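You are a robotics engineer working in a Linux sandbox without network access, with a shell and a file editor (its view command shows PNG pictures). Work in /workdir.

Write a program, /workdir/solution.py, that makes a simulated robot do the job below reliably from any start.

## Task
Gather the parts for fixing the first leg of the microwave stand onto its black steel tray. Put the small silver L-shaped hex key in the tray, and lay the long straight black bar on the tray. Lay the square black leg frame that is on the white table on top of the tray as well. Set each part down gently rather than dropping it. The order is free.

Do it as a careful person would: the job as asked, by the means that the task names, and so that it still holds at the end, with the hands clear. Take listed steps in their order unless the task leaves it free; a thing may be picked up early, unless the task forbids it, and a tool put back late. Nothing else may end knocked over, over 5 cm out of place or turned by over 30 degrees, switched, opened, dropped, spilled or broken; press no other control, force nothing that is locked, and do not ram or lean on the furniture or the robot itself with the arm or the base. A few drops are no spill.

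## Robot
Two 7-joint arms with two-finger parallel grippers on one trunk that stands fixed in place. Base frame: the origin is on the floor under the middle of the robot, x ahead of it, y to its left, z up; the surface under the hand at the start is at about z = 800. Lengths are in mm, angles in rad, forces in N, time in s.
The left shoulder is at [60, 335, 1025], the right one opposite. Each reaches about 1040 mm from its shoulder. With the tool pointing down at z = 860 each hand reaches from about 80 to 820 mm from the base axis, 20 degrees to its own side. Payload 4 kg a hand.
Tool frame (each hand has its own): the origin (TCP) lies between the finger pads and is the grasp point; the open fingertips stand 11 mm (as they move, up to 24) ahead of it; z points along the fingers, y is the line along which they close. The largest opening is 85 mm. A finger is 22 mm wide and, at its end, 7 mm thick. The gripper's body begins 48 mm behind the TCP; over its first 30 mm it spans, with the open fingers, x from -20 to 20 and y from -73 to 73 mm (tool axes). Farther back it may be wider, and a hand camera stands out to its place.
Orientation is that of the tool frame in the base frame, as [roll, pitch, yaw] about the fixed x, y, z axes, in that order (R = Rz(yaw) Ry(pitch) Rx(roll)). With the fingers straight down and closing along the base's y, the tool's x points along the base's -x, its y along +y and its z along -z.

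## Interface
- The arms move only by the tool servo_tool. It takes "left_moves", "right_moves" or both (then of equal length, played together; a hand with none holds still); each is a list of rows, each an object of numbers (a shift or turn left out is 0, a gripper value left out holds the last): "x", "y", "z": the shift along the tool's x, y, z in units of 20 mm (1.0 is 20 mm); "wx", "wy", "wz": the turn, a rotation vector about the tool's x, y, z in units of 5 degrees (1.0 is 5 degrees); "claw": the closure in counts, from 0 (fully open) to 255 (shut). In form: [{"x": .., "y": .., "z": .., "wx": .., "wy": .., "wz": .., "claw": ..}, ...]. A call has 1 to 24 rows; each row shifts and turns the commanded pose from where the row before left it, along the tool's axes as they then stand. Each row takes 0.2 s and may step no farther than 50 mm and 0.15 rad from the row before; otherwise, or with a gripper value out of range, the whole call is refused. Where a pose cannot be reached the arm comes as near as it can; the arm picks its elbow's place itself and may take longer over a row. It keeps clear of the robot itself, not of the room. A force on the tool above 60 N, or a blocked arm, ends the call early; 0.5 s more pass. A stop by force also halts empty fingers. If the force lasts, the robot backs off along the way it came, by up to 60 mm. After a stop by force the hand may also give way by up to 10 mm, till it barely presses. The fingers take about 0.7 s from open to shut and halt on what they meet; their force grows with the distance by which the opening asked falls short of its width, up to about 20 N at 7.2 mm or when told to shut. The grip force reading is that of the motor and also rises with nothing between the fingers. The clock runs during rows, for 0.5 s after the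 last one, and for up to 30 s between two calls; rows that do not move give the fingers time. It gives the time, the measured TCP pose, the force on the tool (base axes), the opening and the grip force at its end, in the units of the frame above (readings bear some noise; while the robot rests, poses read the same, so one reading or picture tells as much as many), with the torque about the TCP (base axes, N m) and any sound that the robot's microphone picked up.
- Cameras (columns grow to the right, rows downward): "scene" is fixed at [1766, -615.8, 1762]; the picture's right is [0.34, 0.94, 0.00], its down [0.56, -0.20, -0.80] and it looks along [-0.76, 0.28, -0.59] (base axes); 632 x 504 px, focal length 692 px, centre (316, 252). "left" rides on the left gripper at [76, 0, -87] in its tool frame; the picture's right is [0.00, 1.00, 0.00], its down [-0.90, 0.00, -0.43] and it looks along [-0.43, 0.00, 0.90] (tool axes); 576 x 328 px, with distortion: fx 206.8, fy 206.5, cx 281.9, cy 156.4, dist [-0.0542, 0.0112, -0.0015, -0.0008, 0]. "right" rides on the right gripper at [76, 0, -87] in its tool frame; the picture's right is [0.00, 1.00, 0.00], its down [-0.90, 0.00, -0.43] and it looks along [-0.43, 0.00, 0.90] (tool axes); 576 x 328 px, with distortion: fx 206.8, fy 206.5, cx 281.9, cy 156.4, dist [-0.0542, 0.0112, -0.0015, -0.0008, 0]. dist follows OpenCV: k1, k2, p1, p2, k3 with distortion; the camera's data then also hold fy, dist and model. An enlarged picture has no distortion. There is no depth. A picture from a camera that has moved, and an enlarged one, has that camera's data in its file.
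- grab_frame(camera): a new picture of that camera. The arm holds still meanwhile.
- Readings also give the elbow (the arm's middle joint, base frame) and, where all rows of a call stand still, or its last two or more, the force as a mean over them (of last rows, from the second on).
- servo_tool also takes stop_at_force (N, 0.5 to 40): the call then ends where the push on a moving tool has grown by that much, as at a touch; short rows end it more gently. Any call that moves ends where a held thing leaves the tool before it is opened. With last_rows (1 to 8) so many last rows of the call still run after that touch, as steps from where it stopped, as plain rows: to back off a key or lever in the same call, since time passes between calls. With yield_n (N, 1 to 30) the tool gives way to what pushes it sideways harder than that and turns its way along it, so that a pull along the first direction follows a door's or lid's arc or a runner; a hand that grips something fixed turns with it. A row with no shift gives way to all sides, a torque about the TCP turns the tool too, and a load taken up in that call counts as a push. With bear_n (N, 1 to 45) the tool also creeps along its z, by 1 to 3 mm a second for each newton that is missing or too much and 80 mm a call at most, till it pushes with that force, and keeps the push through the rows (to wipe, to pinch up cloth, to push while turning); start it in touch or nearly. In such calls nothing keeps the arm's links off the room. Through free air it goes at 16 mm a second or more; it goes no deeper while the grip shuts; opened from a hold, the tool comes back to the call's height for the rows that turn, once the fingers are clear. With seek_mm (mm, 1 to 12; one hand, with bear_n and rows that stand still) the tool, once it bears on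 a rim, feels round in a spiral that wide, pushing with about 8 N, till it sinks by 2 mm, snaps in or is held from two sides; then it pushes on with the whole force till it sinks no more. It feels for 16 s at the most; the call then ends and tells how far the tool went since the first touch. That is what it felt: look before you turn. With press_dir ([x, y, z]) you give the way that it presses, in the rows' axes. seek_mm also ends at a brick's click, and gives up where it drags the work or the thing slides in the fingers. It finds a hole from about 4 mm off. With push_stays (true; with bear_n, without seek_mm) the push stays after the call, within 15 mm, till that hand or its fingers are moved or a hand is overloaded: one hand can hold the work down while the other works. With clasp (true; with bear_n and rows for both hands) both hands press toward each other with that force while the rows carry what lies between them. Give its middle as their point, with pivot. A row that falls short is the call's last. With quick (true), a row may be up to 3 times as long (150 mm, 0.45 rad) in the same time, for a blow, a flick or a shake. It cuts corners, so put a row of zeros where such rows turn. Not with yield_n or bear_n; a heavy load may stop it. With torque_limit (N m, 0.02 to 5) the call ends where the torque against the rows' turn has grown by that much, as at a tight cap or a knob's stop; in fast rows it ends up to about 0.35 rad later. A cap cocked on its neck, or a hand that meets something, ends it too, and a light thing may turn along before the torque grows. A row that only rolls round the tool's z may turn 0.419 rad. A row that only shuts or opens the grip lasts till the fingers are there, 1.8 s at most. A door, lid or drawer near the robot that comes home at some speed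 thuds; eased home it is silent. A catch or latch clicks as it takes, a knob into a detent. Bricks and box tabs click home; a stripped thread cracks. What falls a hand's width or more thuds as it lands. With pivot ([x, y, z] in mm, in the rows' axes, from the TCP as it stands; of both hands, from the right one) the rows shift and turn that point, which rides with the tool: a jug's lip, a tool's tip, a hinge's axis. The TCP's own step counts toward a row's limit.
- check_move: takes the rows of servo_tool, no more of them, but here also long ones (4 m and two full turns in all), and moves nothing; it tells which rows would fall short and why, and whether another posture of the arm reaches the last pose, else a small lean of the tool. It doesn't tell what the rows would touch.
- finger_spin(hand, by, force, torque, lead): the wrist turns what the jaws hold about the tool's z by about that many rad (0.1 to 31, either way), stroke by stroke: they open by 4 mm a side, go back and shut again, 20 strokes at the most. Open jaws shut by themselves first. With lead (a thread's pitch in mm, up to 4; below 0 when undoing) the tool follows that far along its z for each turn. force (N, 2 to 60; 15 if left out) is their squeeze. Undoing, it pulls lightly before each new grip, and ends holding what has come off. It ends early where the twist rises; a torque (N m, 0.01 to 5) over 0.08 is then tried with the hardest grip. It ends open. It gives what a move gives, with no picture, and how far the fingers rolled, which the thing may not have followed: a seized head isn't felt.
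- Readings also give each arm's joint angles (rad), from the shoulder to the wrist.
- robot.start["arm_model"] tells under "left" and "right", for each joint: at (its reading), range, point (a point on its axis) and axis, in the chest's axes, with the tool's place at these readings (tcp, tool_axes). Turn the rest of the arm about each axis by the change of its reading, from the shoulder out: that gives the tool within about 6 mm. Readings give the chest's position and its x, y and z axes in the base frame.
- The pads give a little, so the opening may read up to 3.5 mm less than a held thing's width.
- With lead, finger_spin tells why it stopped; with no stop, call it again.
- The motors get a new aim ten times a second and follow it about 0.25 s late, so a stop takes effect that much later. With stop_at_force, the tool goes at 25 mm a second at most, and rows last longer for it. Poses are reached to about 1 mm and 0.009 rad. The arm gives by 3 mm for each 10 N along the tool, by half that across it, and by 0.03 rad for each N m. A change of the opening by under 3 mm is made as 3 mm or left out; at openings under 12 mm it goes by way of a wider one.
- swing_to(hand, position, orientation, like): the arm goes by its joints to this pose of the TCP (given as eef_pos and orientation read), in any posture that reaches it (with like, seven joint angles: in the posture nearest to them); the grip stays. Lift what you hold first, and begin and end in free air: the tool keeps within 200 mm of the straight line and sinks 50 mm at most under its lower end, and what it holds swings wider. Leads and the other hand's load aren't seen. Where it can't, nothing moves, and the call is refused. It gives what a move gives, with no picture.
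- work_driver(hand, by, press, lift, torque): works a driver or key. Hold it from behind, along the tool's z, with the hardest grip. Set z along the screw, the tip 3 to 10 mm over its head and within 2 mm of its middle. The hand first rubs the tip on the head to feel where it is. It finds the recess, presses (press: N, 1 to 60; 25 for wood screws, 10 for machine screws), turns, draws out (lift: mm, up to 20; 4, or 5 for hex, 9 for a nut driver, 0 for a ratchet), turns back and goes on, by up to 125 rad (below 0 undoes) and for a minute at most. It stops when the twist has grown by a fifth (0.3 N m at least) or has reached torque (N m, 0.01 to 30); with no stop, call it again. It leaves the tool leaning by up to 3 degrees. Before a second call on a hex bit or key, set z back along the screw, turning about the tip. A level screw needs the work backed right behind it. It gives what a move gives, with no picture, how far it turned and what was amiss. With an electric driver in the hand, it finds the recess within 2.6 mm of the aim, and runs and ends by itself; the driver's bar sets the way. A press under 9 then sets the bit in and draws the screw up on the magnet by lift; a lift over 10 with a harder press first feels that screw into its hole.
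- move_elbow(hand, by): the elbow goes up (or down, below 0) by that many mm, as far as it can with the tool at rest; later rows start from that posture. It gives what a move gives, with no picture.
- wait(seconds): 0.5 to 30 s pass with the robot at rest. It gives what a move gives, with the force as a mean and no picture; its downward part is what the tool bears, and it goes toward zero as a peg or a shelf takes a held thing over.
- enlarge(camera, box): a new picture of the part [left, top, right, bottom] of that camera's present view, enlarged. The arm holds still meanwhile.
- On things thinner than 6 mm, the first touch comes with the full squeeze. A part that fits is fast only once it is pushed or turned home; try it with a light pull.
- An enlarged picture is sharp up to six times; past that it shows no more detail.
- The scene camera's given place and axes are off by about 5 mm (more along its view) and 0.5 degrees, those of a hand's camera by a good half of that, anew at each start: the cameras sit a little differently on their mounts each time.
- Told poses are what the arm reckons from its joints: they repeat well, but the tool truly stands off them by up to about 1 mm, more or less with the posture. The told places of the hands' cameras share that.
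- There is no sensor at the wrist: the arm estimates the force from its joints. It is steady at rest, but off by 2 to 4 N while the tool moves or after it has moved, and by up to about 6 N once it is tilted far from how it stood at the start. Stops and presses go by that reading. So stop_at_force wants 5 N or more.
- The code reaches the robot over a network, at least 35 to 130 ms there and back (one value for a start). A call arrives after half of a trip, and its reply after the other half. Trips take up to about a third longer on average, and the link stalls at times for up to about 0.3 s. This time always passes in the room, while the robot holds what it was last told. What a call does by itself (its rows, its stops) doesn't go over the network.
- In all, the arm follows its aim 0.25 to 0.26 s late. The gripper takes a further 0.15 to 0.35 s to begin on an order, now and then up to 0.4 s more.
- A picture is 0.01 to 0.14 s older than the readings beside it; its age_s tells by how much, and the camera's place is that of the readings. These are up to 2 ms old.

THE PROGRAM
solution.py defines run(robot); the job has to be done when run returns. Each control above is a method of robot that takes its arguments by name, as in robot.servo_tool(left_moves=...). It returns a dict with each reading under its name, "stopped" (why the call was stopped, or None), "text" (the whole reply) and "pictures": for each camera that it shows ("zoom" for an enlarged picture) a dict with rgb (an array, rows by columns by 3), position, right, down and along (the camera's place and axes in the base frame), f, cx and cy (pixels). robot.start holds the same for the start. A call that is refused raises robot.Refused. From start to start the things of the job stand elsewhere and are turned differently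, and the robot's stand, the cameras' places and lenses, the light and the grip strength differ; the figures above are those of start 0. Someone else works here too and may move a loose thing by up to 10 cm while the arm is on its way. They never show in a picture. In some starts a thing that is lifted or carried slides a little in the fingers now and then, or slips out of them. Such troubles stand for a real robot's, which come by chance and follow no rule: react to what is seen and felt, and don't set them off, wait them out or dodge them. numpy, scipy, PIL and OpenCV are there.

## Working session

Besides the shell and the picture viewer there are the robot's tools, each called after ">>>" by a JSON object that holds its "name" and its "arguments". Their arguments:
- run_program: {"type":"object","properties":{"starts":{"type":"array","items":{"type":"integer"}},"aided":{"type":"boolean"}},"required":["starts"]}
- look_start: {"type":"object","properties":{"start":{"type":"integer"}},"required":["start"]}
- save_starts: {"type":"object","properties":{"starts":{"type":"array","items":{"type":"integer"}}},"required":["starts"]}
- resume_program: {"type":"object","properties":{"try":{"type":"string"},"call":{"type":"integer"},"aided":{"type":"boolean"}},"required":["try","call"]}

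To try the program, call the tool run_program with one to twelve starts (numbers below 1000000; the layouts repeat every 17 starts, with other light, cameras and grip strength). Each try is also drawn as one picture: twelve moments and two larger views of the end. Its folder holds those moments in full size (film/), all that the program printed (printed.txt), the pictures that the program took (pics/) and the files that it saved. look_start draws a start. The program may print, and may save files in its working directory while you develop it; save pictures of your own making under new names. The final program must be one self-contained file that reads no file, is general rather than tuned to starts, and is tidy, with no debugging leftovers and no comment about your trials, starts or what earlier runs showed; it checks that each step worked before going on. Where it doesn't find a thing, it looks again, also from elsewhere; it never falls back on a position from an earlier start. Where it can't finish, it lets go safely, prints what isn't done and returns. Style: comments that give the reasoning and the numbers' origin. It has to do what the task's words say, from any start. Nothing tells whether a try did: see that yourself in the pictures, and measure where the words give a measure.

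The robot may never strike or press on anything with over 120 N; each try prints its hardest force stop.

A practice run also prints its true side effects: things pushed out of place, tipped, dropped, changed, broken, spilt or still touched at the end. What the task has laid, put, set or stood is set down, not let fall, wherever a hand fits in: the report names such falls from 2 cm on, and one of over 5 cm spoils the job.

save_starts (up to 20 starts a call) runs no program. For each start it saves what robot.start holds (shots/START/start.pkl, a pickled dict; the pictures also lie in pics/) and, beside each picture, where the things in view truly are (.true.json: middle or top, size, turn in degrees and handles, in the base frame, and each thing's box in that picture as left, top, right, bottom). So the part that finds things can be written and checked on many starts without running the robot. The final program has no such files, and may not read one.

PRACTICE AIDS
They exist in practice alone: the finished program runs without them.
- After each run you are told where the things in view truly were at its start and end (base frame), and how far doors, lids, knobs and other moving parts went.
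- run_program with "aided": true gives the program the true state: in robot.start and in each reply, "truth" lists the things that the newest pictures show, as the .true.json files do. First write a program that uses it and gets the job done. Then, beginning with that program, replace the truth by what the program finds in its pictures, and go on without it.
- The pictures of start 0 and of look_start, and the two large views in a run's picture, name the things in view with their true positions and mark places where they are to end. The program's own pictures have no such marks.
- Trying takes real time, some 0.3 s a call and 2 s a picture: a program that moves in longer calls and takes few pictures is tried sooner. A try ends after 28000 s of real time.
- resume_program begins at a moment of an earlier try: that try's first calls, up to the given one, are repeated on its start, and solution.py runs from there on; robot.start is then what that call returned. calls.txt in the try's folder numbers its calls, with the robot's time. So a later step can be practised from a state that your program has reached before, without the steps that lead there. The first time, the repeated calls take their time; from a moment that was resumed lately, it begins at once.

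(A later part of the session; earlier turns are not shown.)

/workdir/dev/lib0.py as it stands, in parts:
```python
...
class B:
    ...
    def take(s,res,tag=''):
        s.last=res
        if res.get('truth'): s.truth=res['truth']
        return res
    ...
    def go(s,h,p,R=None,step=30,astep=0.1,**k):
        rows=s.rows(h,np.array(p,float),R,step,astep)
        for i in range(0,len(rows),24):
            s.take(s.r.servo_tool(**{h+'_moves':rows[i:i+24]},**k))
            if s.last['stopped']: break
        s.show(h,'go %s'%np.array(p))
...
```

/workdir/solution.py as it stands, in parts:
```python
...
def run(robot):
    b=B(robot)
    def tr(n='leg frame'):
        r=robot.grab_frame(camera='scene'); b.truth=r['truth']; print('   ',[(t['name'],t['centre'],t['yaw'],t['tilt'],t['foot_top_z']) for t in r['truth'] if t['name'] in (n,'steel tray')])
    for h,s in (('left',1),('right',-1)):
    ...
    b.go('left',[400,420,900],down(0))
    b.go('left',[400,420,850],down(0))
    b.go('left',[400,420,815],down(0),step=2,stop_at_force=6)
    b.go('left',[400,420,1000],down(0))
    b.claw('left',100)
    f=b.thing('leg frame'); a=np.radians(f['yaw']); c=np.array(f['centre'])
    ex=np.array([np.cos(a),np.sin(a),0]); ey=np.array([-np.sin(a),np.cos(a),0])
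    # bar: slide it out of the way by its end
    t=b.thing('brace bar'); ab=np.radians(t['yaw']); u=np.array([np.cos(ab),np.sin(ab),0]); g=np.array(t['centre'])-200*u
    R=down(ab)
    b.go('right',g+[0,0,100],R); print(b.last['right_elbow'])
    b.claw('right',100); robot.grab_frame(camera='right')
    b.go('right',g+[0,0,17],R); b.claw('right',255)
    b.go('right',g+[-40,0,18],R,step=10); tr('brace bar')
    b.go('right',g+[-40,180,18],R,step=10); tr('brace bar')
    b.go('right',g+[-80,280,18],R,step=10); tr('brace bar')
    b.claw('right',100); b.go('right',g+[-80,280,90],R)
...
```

View /workdir/pics/a.png

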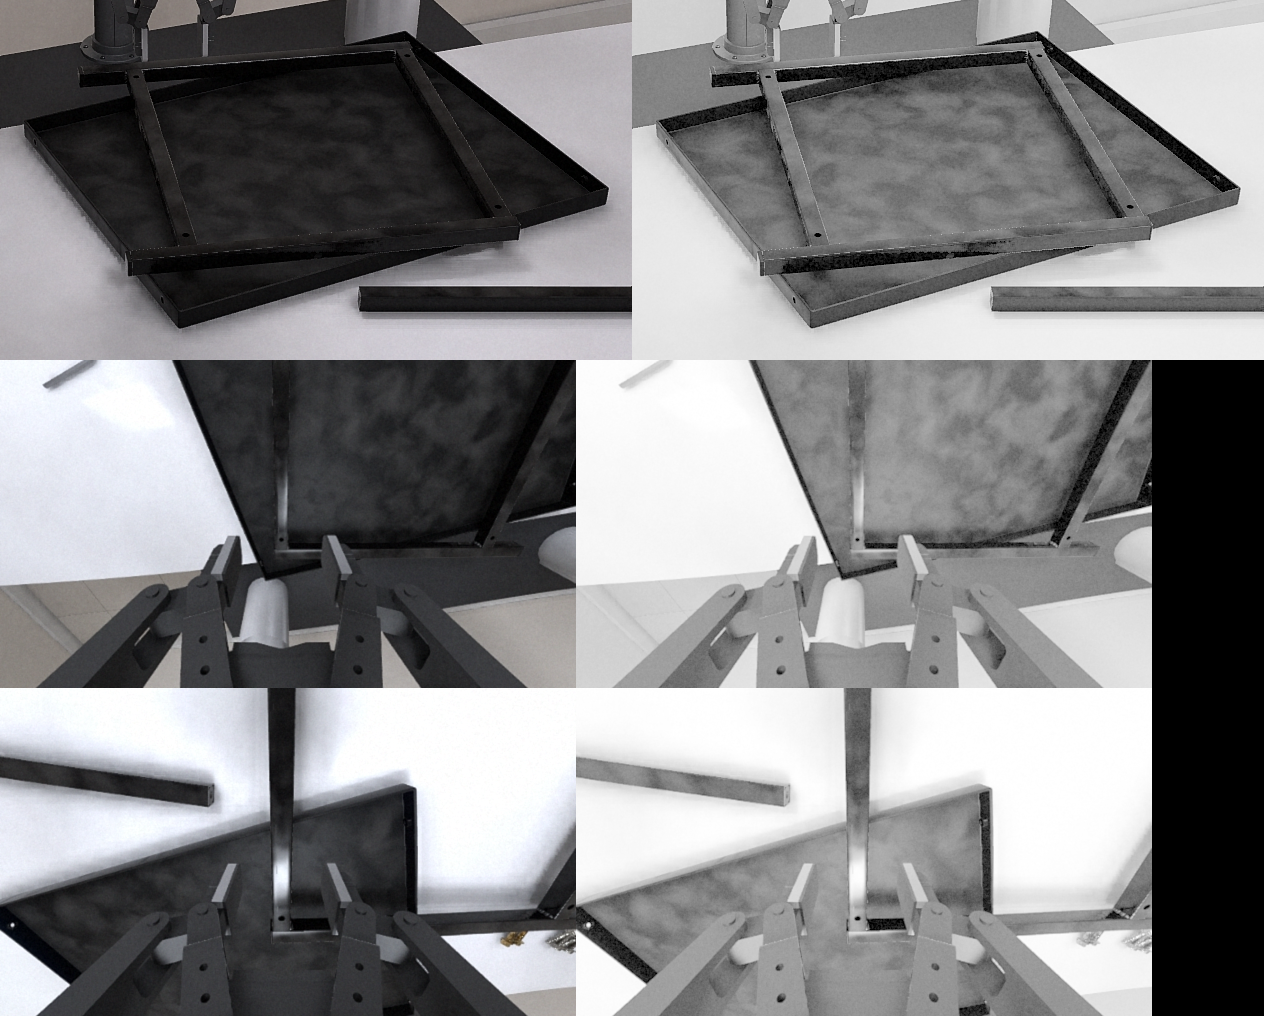

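```bash
cd /workdir; cat > dev/p1_geometry.py <<'EOF'
"""Gather the hex key, the brace bar and the leg frame onto the steel tray.

The key goes in first and the bar after it, along a diagonal (it is as long as the tray, so
it fits no other way).  The frame is as wide as the tray, so it is laid across the rim last.
At 9 N it twists out of level in one gripper, so both hands carry it.  A part that lies too
far off to be lifted at its balance point is first drawn nearer.

Things are found by fitting their known shapes to edges in the pictures.  Each part is looked
at again before the fingers shut and after it is let go, and is taken again if it is not in
its place.  Poses are 4 x 4 matrices in the base frame; lengths are in mm, angles in rad.
"""
from dataclasses import dataclass
from itertools import islice, product

import cv2
import numpy as np
from scipy import ndimage
from scipy.optimize import linprog
from scipy.spatial import cKDTree
from scipy.spatial.transform import Rotation

DEG = np.pi / 180
TABLE = 800.0
HANDS = ("left", "right")
SIDE = {"left": 1, "right": -1}


# ---------------------------------------------------------------------------- poses

def wrap(angle):
    return (angle + np.pi) % (2 * np.pi) - np.pi


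def planar(x, y, yaw, z=0.0):
    """Level pose, or an array of them."""
    x, y, yaw, z = np.broadcast_arrays(x, y, yaw, z)
    pose = np.zeros(x.shape + (4, 4))
    pose[..., 0, 0] = pose[..., 1, 1] = np.cos(yaw)
    pose[..., 1, 0], pose[..., 0, 1] = np.sin(yaw), -np.sin(yaw)
    pose[..., 0, 3], pose[..., 1, 3], pose[..., 2, 3] = x, y, z
    pose[..., 2, 2] = pose[..., 3, 3] = 1
    return pose


def turned(rotvec, about=(0, 0, 0)):
    """Pose that turns by a rotation vector about a point."""
    pose = np.eye(4)
    pose[:3, :3] = Rotation.from_rotvec(rotvec).as_matrix()
    pose[:3, 3] = np.asarray(about) - pose[:3, :3] @ about
    return pose


def raised(pose, by):
    return planar(0, 0, 0, by) @ pose


def yaw_of(pose):
    return np.arctan2(pose[..., 1, 0], pose[..., 0, 0])


def levelled(pose, z):
    return planar(pose[..., 0, 3], pose[..., 1, 3], yaw_of(pose), z)


def apply(pose, points):
    """Points (n, 3) carried by a pose, or by each of an array of poses."""
    return points @ np.swapaxes(pose[..., :3, :3], -1, -2) + pose[..., None, :3, 3]


def between(start, end, shares, turn=None):
    """Poses on the straight way from start to end; `turn` is the turn about the vertical."""
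    if turn is None:
        turn = wrap(yaw_of(end) - yaw_of(start))
    shares = np.asarray(shares, float)
    rest = Rotation.from_matrix((planar(0, 0, turn) @ start)[:3, :3].T @ end[:3, :3]).as_rotvec()
    poses = planar(0, 0, turn * shares) @ start
    poses[:, :3, :3] = poses[:, :3, :3] @ Rotation.from_rotvec(np.outer(shares, rest)).as_matrix()
    poses[:, :3, 3] = start[:3, 3] + np.outer(shares, end[:3, 3] - start[:3, 3])
    return poses


def line(a, b, step):
    """Points from a to b, at most `step` apart."""
    return np.linspace(a, b, int(np.ceil(np.linalg.norm(np.subtract(b, a)) / step)) + 1)


# ---------------------------------------------------------------------------- the things

class Shape:
    """A thing made of boxes (x0, x1, y0, y1) of one height; origin: middle of its underside."""

    def __init__(self, name, height, boxes, period=2 * np.pi):
        self.name, self.height, self.period = name, height, period
        self.boxes = np.array(boxes, float)
        self.corners = [np.array([[x0, y0, 0], [x1, y0, 0], [x1, y1, 0], [x0, y1, 0]])
                        for x0, x1, y0, y1 in self.boxes]
        self.outline = np.vstack([line(c[i - 1], c[i], 4) for c in self.corners for i in range(4)])
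        # A member is the long centre line of a box.
        self.members = [((c[0] + c[3]) / 2, (c[1] + c[2]) / 2) if x1 - x0 > y1 - y0 else
                        ((c[0] + c[1]) / 2, (c[3] + c[2]) / 2)
                        for c, (x0, x1, y0, y1) in zip(self.corners, self.boxes)]
        self.spine = np.vstack([line(a, b, 3) for a, b in self.members])
        self.balance = self.spine.mean(axis=0)
        self.radius = np.linalg.norm(self.outline, axis=1).max()

    def outside(self, pose, points):
        """How far points lie outside the thing as seen from above (below 0: inside)."""
        local = apply(np.linalg.inv(levelled(pose, 0)), points)
        x, y = local[..., :1], local[..., 1:2]
        x0, x1, y0, y1 = self.boxes.T
        return np.maximum(np.maximum(x0 - x, x - x1), np.maximum(y0 - y, y - y1)).min(axis=-1)

    def shift(self, a, b):
        """The farthest that any point of the thing goes sideways between two poses."""
        return np.linalg.norm((apply(a, self.outline) - apply(b, self.outline))[:, :2], axis=1).max()


# Measures of the stand's parts.  Bar and frame are 19 mm square tube; the frame's two legs
# run along its y, joined by a top rail and by a lower rail that leaves two feet.
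TRAY = Shape("tray", 22, [(-255, 255, -200, 200)], period=np.pi)
KEY = Shape("hex key", 5, [(-42.5, 42.5, -16.5, -11), (37, 42.5, -11, 16.5)])
BAR = Shape("bar", 19, [(-255, 255, -9.5, 9.5)], period=np.pi)
FRAME = Shape("leg frame", 19, [(-200, -181, -200, 200), (181, 200, -200, 200),
                                (-181, 181, 178.5, 197.5), (-181, 181, -144.5, -125.5)])
PARTS = (KEY, BAR, FRAME)
SHEET = 2.0             # thickness of the tray's floor and rim
CLUTTER_HEIGHT = 16.0   # the loose screws lie this high


class World:
    """Where the things are believed to be.  A later entry of `poses` may lie on an earlier one."""

    def __init__(self):
        self.poses = {}
        self.clutter = np.zeros((0, 3))

    def put_on_top(self, shape, pose):
        self.poses.pop(shape, None)
        self.poses[shape] = pose

    def hurdles(self, shape):
        """Points along the top edges of everything but `shape`."""
        return np.vstack([self.clutter] + [apply(raised(pose, other.height), other.outline)
                                           for other, pose in self.poses.items() if other is not shape])

    def ground(self, shape, points):
        """Height of what `shape` would come down on at these points."""
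        height = np.full(len(points), TABLE)
        for other, pose in self.poses.items():
            if other is shape:
                break
            outside = other.outside(pose, points)
            if other is TRAY:
                top = TABLE + np.where(outside > -2 * SHEET, TRAY.height, SHEET)
            else:
                top = pose[2, 3] + other.height - (points[:, :2] - pose[:2, 3]) @ pose[:2, 2] / pose[2, 2]
            height = np.where(outside <= 0, np.maximum(height, top), height)
        return height

    def rest(self, shape, pose):
        """How a thing settles there: its balance point as low as its supports allow."""
        pose = levelled(pose, 0)
        ground = self.ground(shape, apply(pose, shape.spine))
        if np.ptp(ground) == 0:
            return raised(pose, ground[0])
        free = (None, None)
        height, slope_x, slope_y = linprog(
            [1, *shape.balance[:2]], -np.c_[np.ones(len(ground)), shape.spine[:, :2]], -ground,
            bounds=[free, free, (0, 0) if shape is BAR else free]).x
        return raised(pose, height) @ turned([np.arctan(slope_y), -np.arctan(slope_x), 0])


EOF
cat > dev/p3_planning.py <<'EOF'
# ---------------------------------------------------------------------------- planning

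# Link lengths from the arm model: shoulder to elbow, elbow to wrist, wrist to TCP.
UPPER_ARM, FOREARM, HAND_LENGTH = 421.0, 314.0, 309.5
SHOULDER = {hand: np.array([60.0, 335.0 * SIDE[hand], 1025.0]) for hand in HANDS}
TIP, FINGER_WIDTH, FINGER_THICKNESS = 24.0, 22.0, 7.0
HOVER = 55.0        # this far over a grip the fingers clear the part, also one that leans
OVER_RIM = 16.0     # a carried part clears the rim by this: room to sag, yet little to fall
TOW_LIFT = 55.0     # one side lifted by this brings nearly half of a part above the rim
OUT_OF_REACH = 50.0  # a cost above that of any workable plan


@dataclass
class Plan:
    """One handling of a part: the tool poses on it (in its own frame) and where it is to go."""
    grips: dict
    opening: float
    goal: np.ndarray
    hinge: np.ndarray = None    # for a part that is drawn along: how it is tipped meanwhile


def bearing(hand, tool):
    """Wrist place from the shoulder, its direction, and the tool's turn from that direction."""
    wrist = tool[..., :3, 3] - HAND_LENGTH * tool[..., :3, 2] - SHOULDER[hand]
    azimuth = np.arctan2(wrist[..., 1], wrist[..., 0])
    return wrist, azimuth, wrap(yaw_of(tool) - azimuth)


def strain(hand, tool):
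    """Cost of tool poses with the elbow up: 0 at ease, 1 near a joint's end, inf past it."""
    wrist, azimuth, roll = bearing(hand, tool)
    span = np.linalg.norm(wrist, axis=-1)
    out = np.hypot(wrist[..., 0], wrist[..., 1])
    at_wrist = np.arccos(np.clip((FOREARM**2 + span**2 - UPPER_ARM**2) / (2 * FOREARM * span), -1, 1))
    ahead = tool[..., 0, 2] * np.cos(azimuth) + tool[..., 1, 2] * np.sin(azimuth)
    bend = np.arctan2(wrist[..., 2], out) - at_wrist - np.arctan2(tool[..., 2, 2], ahead)
    # Room left before: a straight arm (735), a folded one (243), the shoulder's own axis,
    # the wrist's full bend (2.04), a straight wrist, and the end of its roll (3.05).
    room = np.stack([(728 - span) / 45, (span - 252) / 50, (out - 170) / 60,
                     (1.92 - bend) / 0.2, (bend - 0.2) / 0.2, (2.4 - abs(roll)) / 0.8])
    cost = (np.clip(1 - room, 0, 1) ** 2).sum(axis=0)
    return np.where(room.min(axis=0) < 0, np.inf, cost)


def grip_strain(hand, tool):
    return strain(hand, tool) + strain(hand, raised(tool, HOVER))


def grip_places(shape, step):
    """Level frames on a shape's members, x along the member, where a finger has room."""
    places = []
    for index, (a, b) in enumerate(shape.members):
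        along = (b - a) / np.linalg.norm(b - a)
        count = int((np.linalg.norm(b - a) / 2 - FINGER_WIDTH / 2) // step)
        points = (a + b) / 2 + np.outer(np.arange(-count, count + 1) * step, along)
        joints = [end for other, ends in enumerate(shape.members) if other != index for end in ends]
        room = FINGER_WIDTH / 2 + shape.height * (0.5 if shape is KEY else 1.5)
        places += [planar(*point[:2], np.arctan2(along[1], along[0])) for point in points
                   if all(np.linalg.norm(point - joint) >= room for joint in joints)]
    return np.array(places)


def grip_styles(shape, opening, leans=(0,)):
    """Tool poses in a grip place's frame, and their costs.

    Tilting along a member keeps the pads flat on its sides and adds reach.  Leaning across
    it adds reach too, but holds only well enough to draw the part over the table.
    """
    tools, costs = [], []
    for flip, tilt, lean in product((0, np.pi), (0, 12, -12, 24, -24, 36), leans):
        # The lowest corner of the open fingers stays just clear of the surface.
        height = ((1.2 if shape is KEY else 2.5) + FINGER_WIDTH / 2 * np.sin(abs(tilt) * DEG)
                  + (opening / 2 + FINGER_THICKNESS / 2) * np.sin(abs(lean) * DEG))
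        aside = (shape.height / 2 - height) * np.tan(tilt * DEG)
        tools.append(planar(0, 0, flip, height) @ planar(aside, 0, 0) @ turned([lean * DEG, 0, 0])
                     @ turned([0, -tilt * DEG, 0]) @ turned([np.pi, 0, 0]) @ planar(0, 0, 0, -TIP))
        costs.append((tilt / (8 if shape is KEY else 30)) ** 2 + (lean / 12) ** 2)
    return np.array(tools), np.array(costs)


def crowding(world, shape, tools, opening):
    """Cost of fingers coming down close to other things; inf where they would land on one."""
    across = [0, opening / 4, opening / 2, opening / 2 + FINGER_THICKNESS]
    tips = apply(tools, np.array([[x * FINGER_WIDTH / 2, side * y, TIP]
                                  for x in (-1, 0, 1) for side in (-1, 1) for y in across]))
    hurdles = world.hurdles(shape)
    distance, nearest = cKDTree(hurdles[:, :2]).query(tips[..., :2])
    room = np.where(hurdles[nearest, 2] > tips[..., 2] - 6, distance, np.inf).min(axis=-1)
    return np.where(room < 4, np.inf, 2 * np.clip(1 - room / 16, 0, 1))


def goals(world, shape):
    """Poses in which a part may end, and their costs."""
    if shape is KEY:
        # In the gaps between the diagonals, one of which the bar will take.
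        spots = [(x, y, yaw, 0.3 * bool(x)) for x, y in ((0, 110), (0, -110), (145, 0), (-145, 0))
                 for yaw in range(0, 360, 15)]
    elif shape is BAR:
        # At 35 degrees both ends are about 40 mm from all walls.
        spots = [(0, 0, yaw, 0) for yaw in (35, 145, 215, 325)]
    else:
        # Square to the tray the frame would slip in at one side.  Turned a little, two
        # corners reach over the long rims and it lies level on four points.  With its legs
        # across the tray, the closed part (27 mm off its middle) is centred and turned more.
        spots = [(0, 0, base + side * turn, (turn - 16) / 20)
                 for base in (90, 270) for side in (1, -1) for turn in (16, 24, 32)]
        spots += [(27 * np.sin(yaw * DEG), -27 * np.cos(yaw * DEG), yaw, 1.0) for yaw in (27, 153, 207, 333)]
    x, y, yaw, costs = np.array(spots, float).T
    poses = world.poses[TRAY] @ planar(x, y, yaw * DEG, TRAY.height if shape is FRAME else SHEET)
    hurdles = world.hurdles(shape)
    hurdles = hurdles[hurdles[:, 2] > poses[0, 2, 3] + 2]
    if len(hurdles):
        room = cKDTree(hurdles[:, :2]).query(apply(poses, shape.outline)[..., :2])[0].min(axis=1)
        costs = costs + 5 * np.clip(1 - room / 20, 0, 1)
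    return poses, costs


def holds(shape, places):
    """Balanced ways to hold a part: ({hand: index of a grip place}, cost)."""
    arms = places[:, :2, 3] - shape.balance[:2]
    if shape is not FRAME:
        offsets = np.linalg.norm(arms, axis=1)
        return [({hand: i}, (offset / 25) ** 2) for hand in HANDS
                for i, offset in enumerate(offsets) if offset < (40 if shape is KEY else 10)]
    # Two places on opposite members, with the balance point on the line between them.
    found = []
    for i, j in product(range(len(places)), repeat=2):
        span = arms[j] - arms[i]
        parallel = abs(places[i, :2, 0] @ places[j, :2, 0]) > 0.9
        if parallel and abs(span @ places[i, :2, 1]) > 100:
            miss = abs(arms[i, 0] * span[1] - arms[i, 1] * span[0]) / np.linalg.norm(span)
            if miss < 8:
                found.append(({"left": i, "right": j}, (miss / 20) ** 2))
    return found


class Planner:
    """Ways to get one part onto the tray from where it lies, best first."""

    def __init__(self, world, shape, opening):
        self.world, self.shape, self.opening = world, shape, opening
        self.pose = world.poses[shape]
        self.places = grip_places(shape, 7 if shape is KEY else 22)
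        self.holds = holds(shape, self.places)
        styles, self.style_costs = grip_styles(shape, opening)
        self.grips = self.places[:, None] @ styles
        self.goals, self.goal_costs = goals(world, shape)

    def _hand_costs(self, hand, place, poses, crowded):
        tools = poses[:, None] @ self.grips[place]
        costs = grip_strain(hand, tools)
        return costs + crowding(self.world, self.shape, tools, self.opening) if crowded else costs

    def _carry_costs(self, starts, crowded):
        """For each hold: its cost [start, goal] and each hand's best style [start, goal]."""
        turn = abs(wrap(yaw_of(self.goals) - yaw_of(starts)[:, None]))
        common = self.goal_costs + np.where(turn > 105 * DEG, np.inf, 0.3 * turn**2)
        best = {}
        for hold, hold_cost in self.holds:
            for hand, place in hold.items():
                if (hand, place) not in best:
                    # At the goal the fingers only open, so crowding there is not fatal.
                    ends = self.goals[:, None] @ self.grips[place]
                    at_goal = (grip_strain(hand, ends) + self.style_costs
                               + np.minimum(crowding(self.world, self.shape, ends, self.opening), 2) / 4)
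                    costs = self._hand_costs(hand, place, starts, crowded)[:, None] + at_goal
                    best[hand, place] = costs.min(axis=2), costs.argmin(axis=2)
            total = common + hold_cost + sum(best[item][0] for item in hold.items())
            if len(hold) == 2:
                # The left hand stays well to the left of the right one, so the arms never cross.
                span = self.places[hold["left"], :3, 3] - self.places[hold["right"], :3, 3]
                apart = np.minimum((starts[:, 1, :3] @ span)[:, None], self.goals[:, 1, :3] @ span)
                total = np.where(apart < 260, np.inf, total)
            yield hold, total, {hand: best[hand, place][1] for hand, place in hold.items()}

    def carries(self):
        """Plans that lift the part and take it straight to its place."""
        plans = []
        for hold, total, styles in self._carry_costs(self.pose[None], crowded=True):
            for goal in np.flatnonzero(np.isfinite(total[0])):
                grips = {hand: self.grips[place, styles[hand][0, goal]] for hand, place in hold.items()}
                plans.append((total[0, goal], Plan(grips, self.opening, self.goals[goal])))
        return [plan for _, plan in sorted(plans, key=lambda entry: entry[0])]

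    def _hinge(self, place, lift):
        """Tip the part about its far edge till the gripped side is `lift` above the table."""
        out = place[:3, 1 if self.shape is FRAME else 0]
        out = out * np.copysign(1, (place[:3, 3] - self.shape.balance) @ out)
        reach = self.shape.outline @ out
        return turned(np.cross(out, [0, 0, 1]) * lift / np.ptp(reach), about=out * reach.min())

    def _draw_grips(self):
        """The few best one-handed grips at each place: (cost, hand, place, grip)."""
        styles, style_costs = grip_styles(self.shape, self.opening, leans=(0, 12, -12, 22, -22))
        grips = self.places[:, None] @ styles
        common = style_costs + crowding(self.world, self.shape, self.pose @ grips, self.opening)
        for hand in HANDS:
            costs = common + grip_strain(hand, self.pose @ grips)
            for place, row in enumerate(costs):
                for style in np.argsort(row)[:3]:
                    if np.isfinite(row[style]):
                        yield row[style], hand, self.places[place], grips[place, style]

    def draws(self):
        """Plans that draw the part over the table to where it can be lifted, or toward there."""
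        shape, start = self.shape, levelled(self.pose, TABLE)
        grips = list(self._draw_grips())
        if shape is KEY or not grips:
            return
        # One gripper can steer the light bar, but the frame only follows a straight pull.
        steps = np.arange(-450, 451, 25)
        turns = np.array([0] if shape is FRAME else [0, 20, -20, 40, -40]) * DEG
        dx, dy, turn = np.array([m for m in product(steps, steps, turns) if 40 < np.hypot(*m[:2]) <= 450]).T
        ends = planar(start[0, 3] + dx, start[1, 3] + dy, yaw_of(start) + turn, TABLE)
        length = np.hypot(dx, dy)

        hurdles = cKDTree(self.world.hurdles(shape)[:, :2])
        body = shape.spine[::4]
        wanted = shape.height / 2 + 22
        room_now = hurdles.query(apply(start, body)[:, :2])[0]
        room_then = hurdles.query(apply(ends, body)[..., :2], distance_upper_bound=wanted)[0]
        on_table = (room_then.min(axis=1) >= wanted) & (self.pose[2, 3] < TABLE + 1)

        afterwards = np.full(len(ends), np.inf)
        for _, total, _ in self._carry_costs(ends, crowded=False):
            afterwards = np.minimum(afterwards, total.min(axis=1))
        way_left = np.linalg.norm(ends[:, :2, 3] - self.world.poses[TRAY][:2, 3], axis=1)
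        end_costs = (np.minimum(1.5 * afterwards, OUT_OF_REACH + way_left / 20)
                     + length / 300 + turn**2 + np.where(on_table, 0, 1.5))

        costs = np.empty((len(ends), len(grips)))
        for index, (cost, hand, place, grip) in enumerate(grips):
            arm = start[:2, :2] @ (place[:2, 3] - shape.balance[:2])
            # Friction on the frame is about 3 N; 0.5 N m about the vertical pries the jaws apart.
            lever = abs(arm[0] * dy - arm[1] * dx) / length * (shape is FRAME)
            pushed = (arm[0] * dx + arm[1] * dy < 0) * (shape is FRAME)
            costs[:, index] = (cost + end_costs + grip_strain(hand, raised(ends, 20) @ grip) + pushed
                               + np.where(lever > 120, np.inf, (lever / 90) ** 2))
        choices = [(costs[end, index], end, index) for end, row in enumerate(np.argsort(costs, axis=1)[:, :3])
                   for index in row if np.isfinite(costs[end, index])]

        for _, end, index in sorted(choices):
            _, hand, place, grip = grips[index]
            hinge = self._hinge(place, 3 if on_table[end] else TOW_LIFT)
            low = apply(hinge, body)[:, 2] < TRAY.height + 5
            sweep = between(start, ends[end], np.linspace(0, 1, int(length[end] / 15) + 2))
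            room = hurdles.query(apply(sweep, body[low])[..., :2], distance_upper_bound=wanted)[0]
            if room.min() >= max(min(wanted, room_now[low].min() - 2), shape.height / 2):
                yield Plan({hand: grip}, self.opening, self.world.rest(shape, ends[end]), hinge)


EOF
cat > dev/plan_test.py <<'EOF'
import json,time,sys
exec(open('/workdir/dev/p1_geometry.py').read()+open('/workdir/dev/p3_planning.py').read())
NAMES={'steel tray':TRAY,'hex key':KEY,'brace bar':BAR,'leg frame':FRAME}
SCR={0:(365,-331),1:(365,-331),2:(365,-281),3:(365,-281),4:(315,-281),5:(415,-331),6:(315,-331),7:(365,-331),8:(315,-381),9:(415,-331),10:(315,-381),11:(365,-381),12:(365,-381),13:(315,-281),14:(365,-431),15:(315,-381),16:(415,-331)}
def world_of(s):
    t={x['name']:x for x in json.load(open(f'/workdir/shots/{s}/pics/000_scene.true.json'))['things']}
    w=World()
    for n,sh in NAMES.items(): w.poses[sh]=planar(*t[n]['centre'][:2],t[n]['yaw']*DEG,TABLE)
    x,y=SCR[s]
    w.clutter=np.array([[x+a+d,y+b,816] for a,b in ((0,0),(-2,-16),(-20,-73),(-28,-82),(-34,-92),(-40,-102)) for d in (-18,-9,0,9,18)],float)
    return w
def desc(p,pose):
    o=[]
    for h,g in p.grips.items():
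        T=pose@g; o.append(f"{h[0]} at {g[:2,3].round()} tilt {np.degrees(np.arcsin(T[2,0])):.0f} lean {np.degrees(np.arcsin(T[2,1])):.0f} s {float(grip_strain(h,T)):.1f}/{float(grip_strain(h,p.goal@g)):.1f}")
    return '; '.join(o)
def sim(w,verbose=True):
    ok=True;n=0
    for sh in PARTS:
        w.put_on_top(sh,w.poses[sh])
        for k in range(4):
            t0=time.time(); P=Planner(w,sh,30 if sh is KEY else 46); c=P.carries(); pose=w.poses[sh]
            p=c[0] if c else next(P.draws(),None)
            if p is None: print('   ',sh.name,'NO PLAN',pose[:2,3].round(),round(yaw_of(pose)/DEG)); ok=False; w.poses[sh]=P.goals[0]; break
            if verbose and sh is not KEY: print('   ',sh.name,'carry' if c else 'draw to %s'%p.goal[:3,3].round(),'turn %.0f'%(wrap(yaw_of(p.goal)-yaw_of(pose))/DEG),'rel %.0f'%(wrap(yaw_of(p.goal)-yaw_of(w.poses[TRAY]))/DEG),desc(p,pose),'%.1fs'%(time.time()-t0))
            w.poses[sh]=p.goal;n+=1
            if c: break
        else: print('   ',sh.name,'LOOP'); ok=False
    return ok,n
if __name__=='__main__':
    for s in range(17):
        print(s); sim(world_of(s))
EOF
python3 dev/plan_test.py
```

```text
0
    bar carry turn 60 rel 35 r at [-14.   0.] tilt 36 lean 0 s 0.1/0.1 0.0s
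    leg frame draw to [ 504. -396.  812.] turn 0 rel -106 r at [-190.  110.] tilt 0 lean 0 s 0.0/0.0 1.3s
    leg frame carry turn -0 rel -106 l at [ -4. 188.] tilt 11 lean -3 s 0.5/0.1; r at [   0. -135.] tilt -1 lean -3 s 0.0/0.0 0.3s
1
    bar draw to [717. 251. 800.] turn 0 rel -66 l at [246.  -0.] tilt 12 lean 0 s 0.0/0.0 0.3s
    bar carry turn 31 rel -35 l at [-0. -0.] tilt 0 lean 0 s 0.0/0.0 0.0s
    leg frame draw to [ 628. -368.  800.] turn 0 rel -98 r at [190.  88.] tilt 0 lean 0 s 0.0/0.0 1.3s
    leg frame carry turn -55 rel -153 l at [190.  70.] tilt 12 lean 0 s 0.0/0.0; r at [-190.  -44.] tilt 0 lean 0 s 0.0/0.0 0.3s
2
    bar draw to [719. 293. 800.] turn 20 rel -98 l at [-242.    5.] tilt 0 lean -12 s 0.0/0.0 0.4s
    bar carry turn -47 rel -145 l at [0. 0.] tilt 0 lean 0 s 0.0/0.0 0.0s
    leg frame draw to [ 689. -271.  800.] turn 0 rel -164 r at [106. 188.] tilt 12 lean 0 s 0.0/0.0 1.3s
    leg frame carry turn -43 rel 153 l at [ 18. 188.] tilt 12 lean 0 s 0.2/0.0; r at [ -22. -135.] tilt 0 lean 0 s 0.0/0.0 0.3s
3
    bar draw to [709. 148. 800.] turn -40 rel -91 l at [246.  -0.] tilt 12 lean 0 s 0.1/0.1 0.3s
    bar draw to [709.  98. 800.] turn 0 rel -91 r at [-246.    0.] tilt 12 lean 0 s 0.0/0.0 0.4s
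    bar draw to [709. 148. 800.] turn 0 rel -91 r at [-246.    0.] tilt 12 lean 0 s 0.0/0.0 0.4s
    bar draw to [709.  98. 800.] turn 0 rel -91 r at [-246.    0.] tilt 12 lean 0 s 0.0/0.0 0.4s
    bar LOOP
    leg frame carry turn -58 rel -58 l at [ 124. -135.] tilt 36 lean 0 s 0.2/0.1; r at [-128.  188.] tilt 12 lean 0 s 0.2/0.8 0.3s
4
    bar carry turn -14 rel -35 l at [-4.  0.] tilt 12 lean 0 s 0.5/0.0 0.0s
    leg frame draw to [ 599. -214.  815.] turn 0 rel 69 r at [190. -88.] tilt 0 lean 0 s 0.0/0.0 1.1s
    leg frame carry turn 5 rel 74 l at [ 110. -135.] tilt -2 lean -2 s 0.0/0.0; r at [-110.  188.] tilt -2 lean -2 s 0.0/0.0 0.3s
5
    bar draw to [743. -76. 817.] turn 0 rel 130 r at [246.  -0.] tilt 12 lean 0 s 0.0/0.0 0.3s
    bar carry turn 15 rel 145 r at [ 4. -0.] tilt 8 lean 0 s 0.5/0.0 0.0s
    leg frame draw to [ 655. -228.  815.] turn -0 rel 179 r at [-190. -176.] tilt 0 lean 0 s 0.0/0.0 1.2s
    leg frame carry turn -26 rel 153 l at [-190.  -26.] tilt 10 lean -2 s 0.0/0.0; r at [190.  44.] tilt -2 lean -2 s 0.0/0.0 0.3s
6
    bar carry turn -55 rel -145 l at [-4. -0.] tilt -12 lean 0 s 0.2/0.0 0.0s
    leg frame draw to [ 567. -341.  800.] turn 0 rel 12 r at [-110.  188.] tilt 0 lean 0 s 0.0/0.0 1.3s
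    leg frame carry turn -39 rel -27 l at [  0. 188.] tilt 0 lean 0 s 0.1/0.0; r at [   0. -135.] tilt 0 lean 0 s 0.0/0.0 0.3s
7
    bar carry turn 35 rel 35 l at [0. 0.] tilt 0 lean 0 s 0.0/0.0 0.0s
    leg frame draw to [ 535. -367.  812.] turn 0 rel 7 r at [-190.  -44.] tilt 0 lean 0 s 0.0/0.0 1.3s
    leg frame carry turn -34 rel -27 l at [-190.   -4.] tilt 12 lean -4 s 0.1/0.0; r at [190.  22.] tilt -0 lean -4 s 0.0/0.0 0.3s
8
    bar carry turn 79 rel 35 l at [-14.   0.] tilt 36 lean 0 s 1.0/0.0 0.0s
    leg frame draw to [ 533. -408.  811.] turn 0 rel 16 r at [-88. 188.] tilt 0 lean 0 s 0.0/0.0 1.4s
    leg frame carry turn 11 rel 27 l at [-92. 188.] tilt 12 lean -3 s 0.0/0.2; r at [  66. -135.] tilt 0 lean -3 s 0.0/0.0 0.3s
9
    bar draw to [722. 353. 800.] turn 0 rel 41 l at [246.  -0.] tilt 12 lean 0 s 0.2/0.0 0.3s
    bar carry turn -6 rel 35 l at [-0. -0.] tilt 0 lean 0 s 0.0/0.0 0.0s
    leg frame carry turn -58 rel -58 l at [190. 119.] tilt 24 lean 0 s 0.3/0.0; r at [-190.  -79.] tilt 24 lean 0 s 0.0/0.4 0.3s
10
    bar carry turn -26 rel 145 l at [0. 0.] tilt 0 lean 0 s 0.0/0.0 0.0s
    leg frame draw to [ 558. -296.  815.] turn 0 rel 91 r at [  44. -135.] tilt 0 lean 0 s 0.0/0.0 1.2s
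    leg frame carry turn 15 rel 106 l at [  88. -135.] tilt -1 lean -3 s 0.0/0.0; r at [-88. 188.] tilt -1 lean -3 s 0.0/0.0 0.3s
11
    bar carry turn 38 rel 35 r at [14. -0.] tilt 36 lean 0 s 1.0/0.3 0.0s
    leg frame draw to [ 613. -376.  815.] turn 0 rel -96 r at [  88. -135.] tilt 0 lean 0 s 0.0/0.0 1.4s
    leg frame carry turn 22 rel -74 l at [ 119. -135.] tilt 22 lean -3 s 0.0/0.0; r at [-106.  188.] tilt 10 lean -3 s 0.0/0.0 0.3s
12
    bar draw to [706. 177. 817.] turn 20 rel 131 l at [246.  -0.] tilt 12 lean 0 s 0.0/0.0 0.5s
    bar carry turn 14 rel 145 l at [-0. -0.] tilt -4 lean 0 s 0.2/0.0 0.0s
    leg frame draw to [ 545. -267.  815.] turn -0 rel -165 r at [-190.  -44.] tilt 0 lean 0 s 0.0/0.0 1.2s
    leg frame carry turn 51 rel -114 l at [-190.   88.] tilt -1 lean -3 s 0.1/0.1; r at [190. -66.] tilt -1 lean -3 s 0.0/0.0 0.3s
13
    bar carry turn 52 rel 35 r at [-14.   0.] tilt 36 lean 0 s 0.0/0.0 0.0s
    leg frame carry turn -65 rel -153 l at [-141.  188.] tilt 24 lean 0 s 0.7/0.0; r at [ 101. -135.] tilt 24 lean 0 s 0.3/1.3 0.3s
14
    bar draw to [701. 173. 800.] turn 0 rel -174 l at [-242.   -5.] tilt 0 lean -12 s 0.0/0.0 0.4s
    bar carry turn 29 rel -145 l at [0. 0.] tilt 0 lean 0 s 0.0/0.0 0.0s
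    leg frame draw to [ 610. -332.  814.] turn 0 rel -81 r at [-66. 188.] tilt 0 lean 0 s 0.0/0.0 1.2s
    leg frame carry turn -25 rel -106 l at [-92. 188.] tilt 11 lean -3 s 0.0/0.0; r at [  66. -135.] tilt -1 lean -3 s 0.0/0.0 0.3s
15
    bar draw to [761. 181. 800.] turn 0 rel 49 l at [224.  -0.] tilt 12 lean 0 s 0.0/0.0 0.3s
    bar carry turn -14 rel 35 l at [ 4. -0.] tilt 12 lean 0 s 0.0/0.0 0.0s
    leg frame draw to [ 553. -268.  815.] turn 0 rel 105 r at [  44. -135.] tilt 0 lean 0 s 0.0/0.0 1.2s
    leg frame carry turn -31 rel 74 l at [  66. -135.] tilt -1 lean -4 s 0.0/0.0; r at [-88. 188.] tilt -1 lean -4 s 0.0/0.0 0.3s
16
    bar draw to [763. 281. 800.] turn 0 rel -141 l at [-246.    0.] tilt 12 lean 0 s 0.3/0.0 0.3s
    bar carry turn -4 rel -145 l at [-4.  0.] tilt 12 lean 0 s 0.0/0.0 0.0s
    leg frame draw to [ 664. -253.  814.] turn -0 rel 3 r at [190. 132.] tilt 0 lean 0 s 0.0/0.0 1.2s
    leg frame carry turn -30 rel -27 l at [190.  48.] tilt 10 lean -2 s 0.0/0.0; r at [-190.  -22.] tilt -2 lean -2 s 0.0/0.0 0.3s
```

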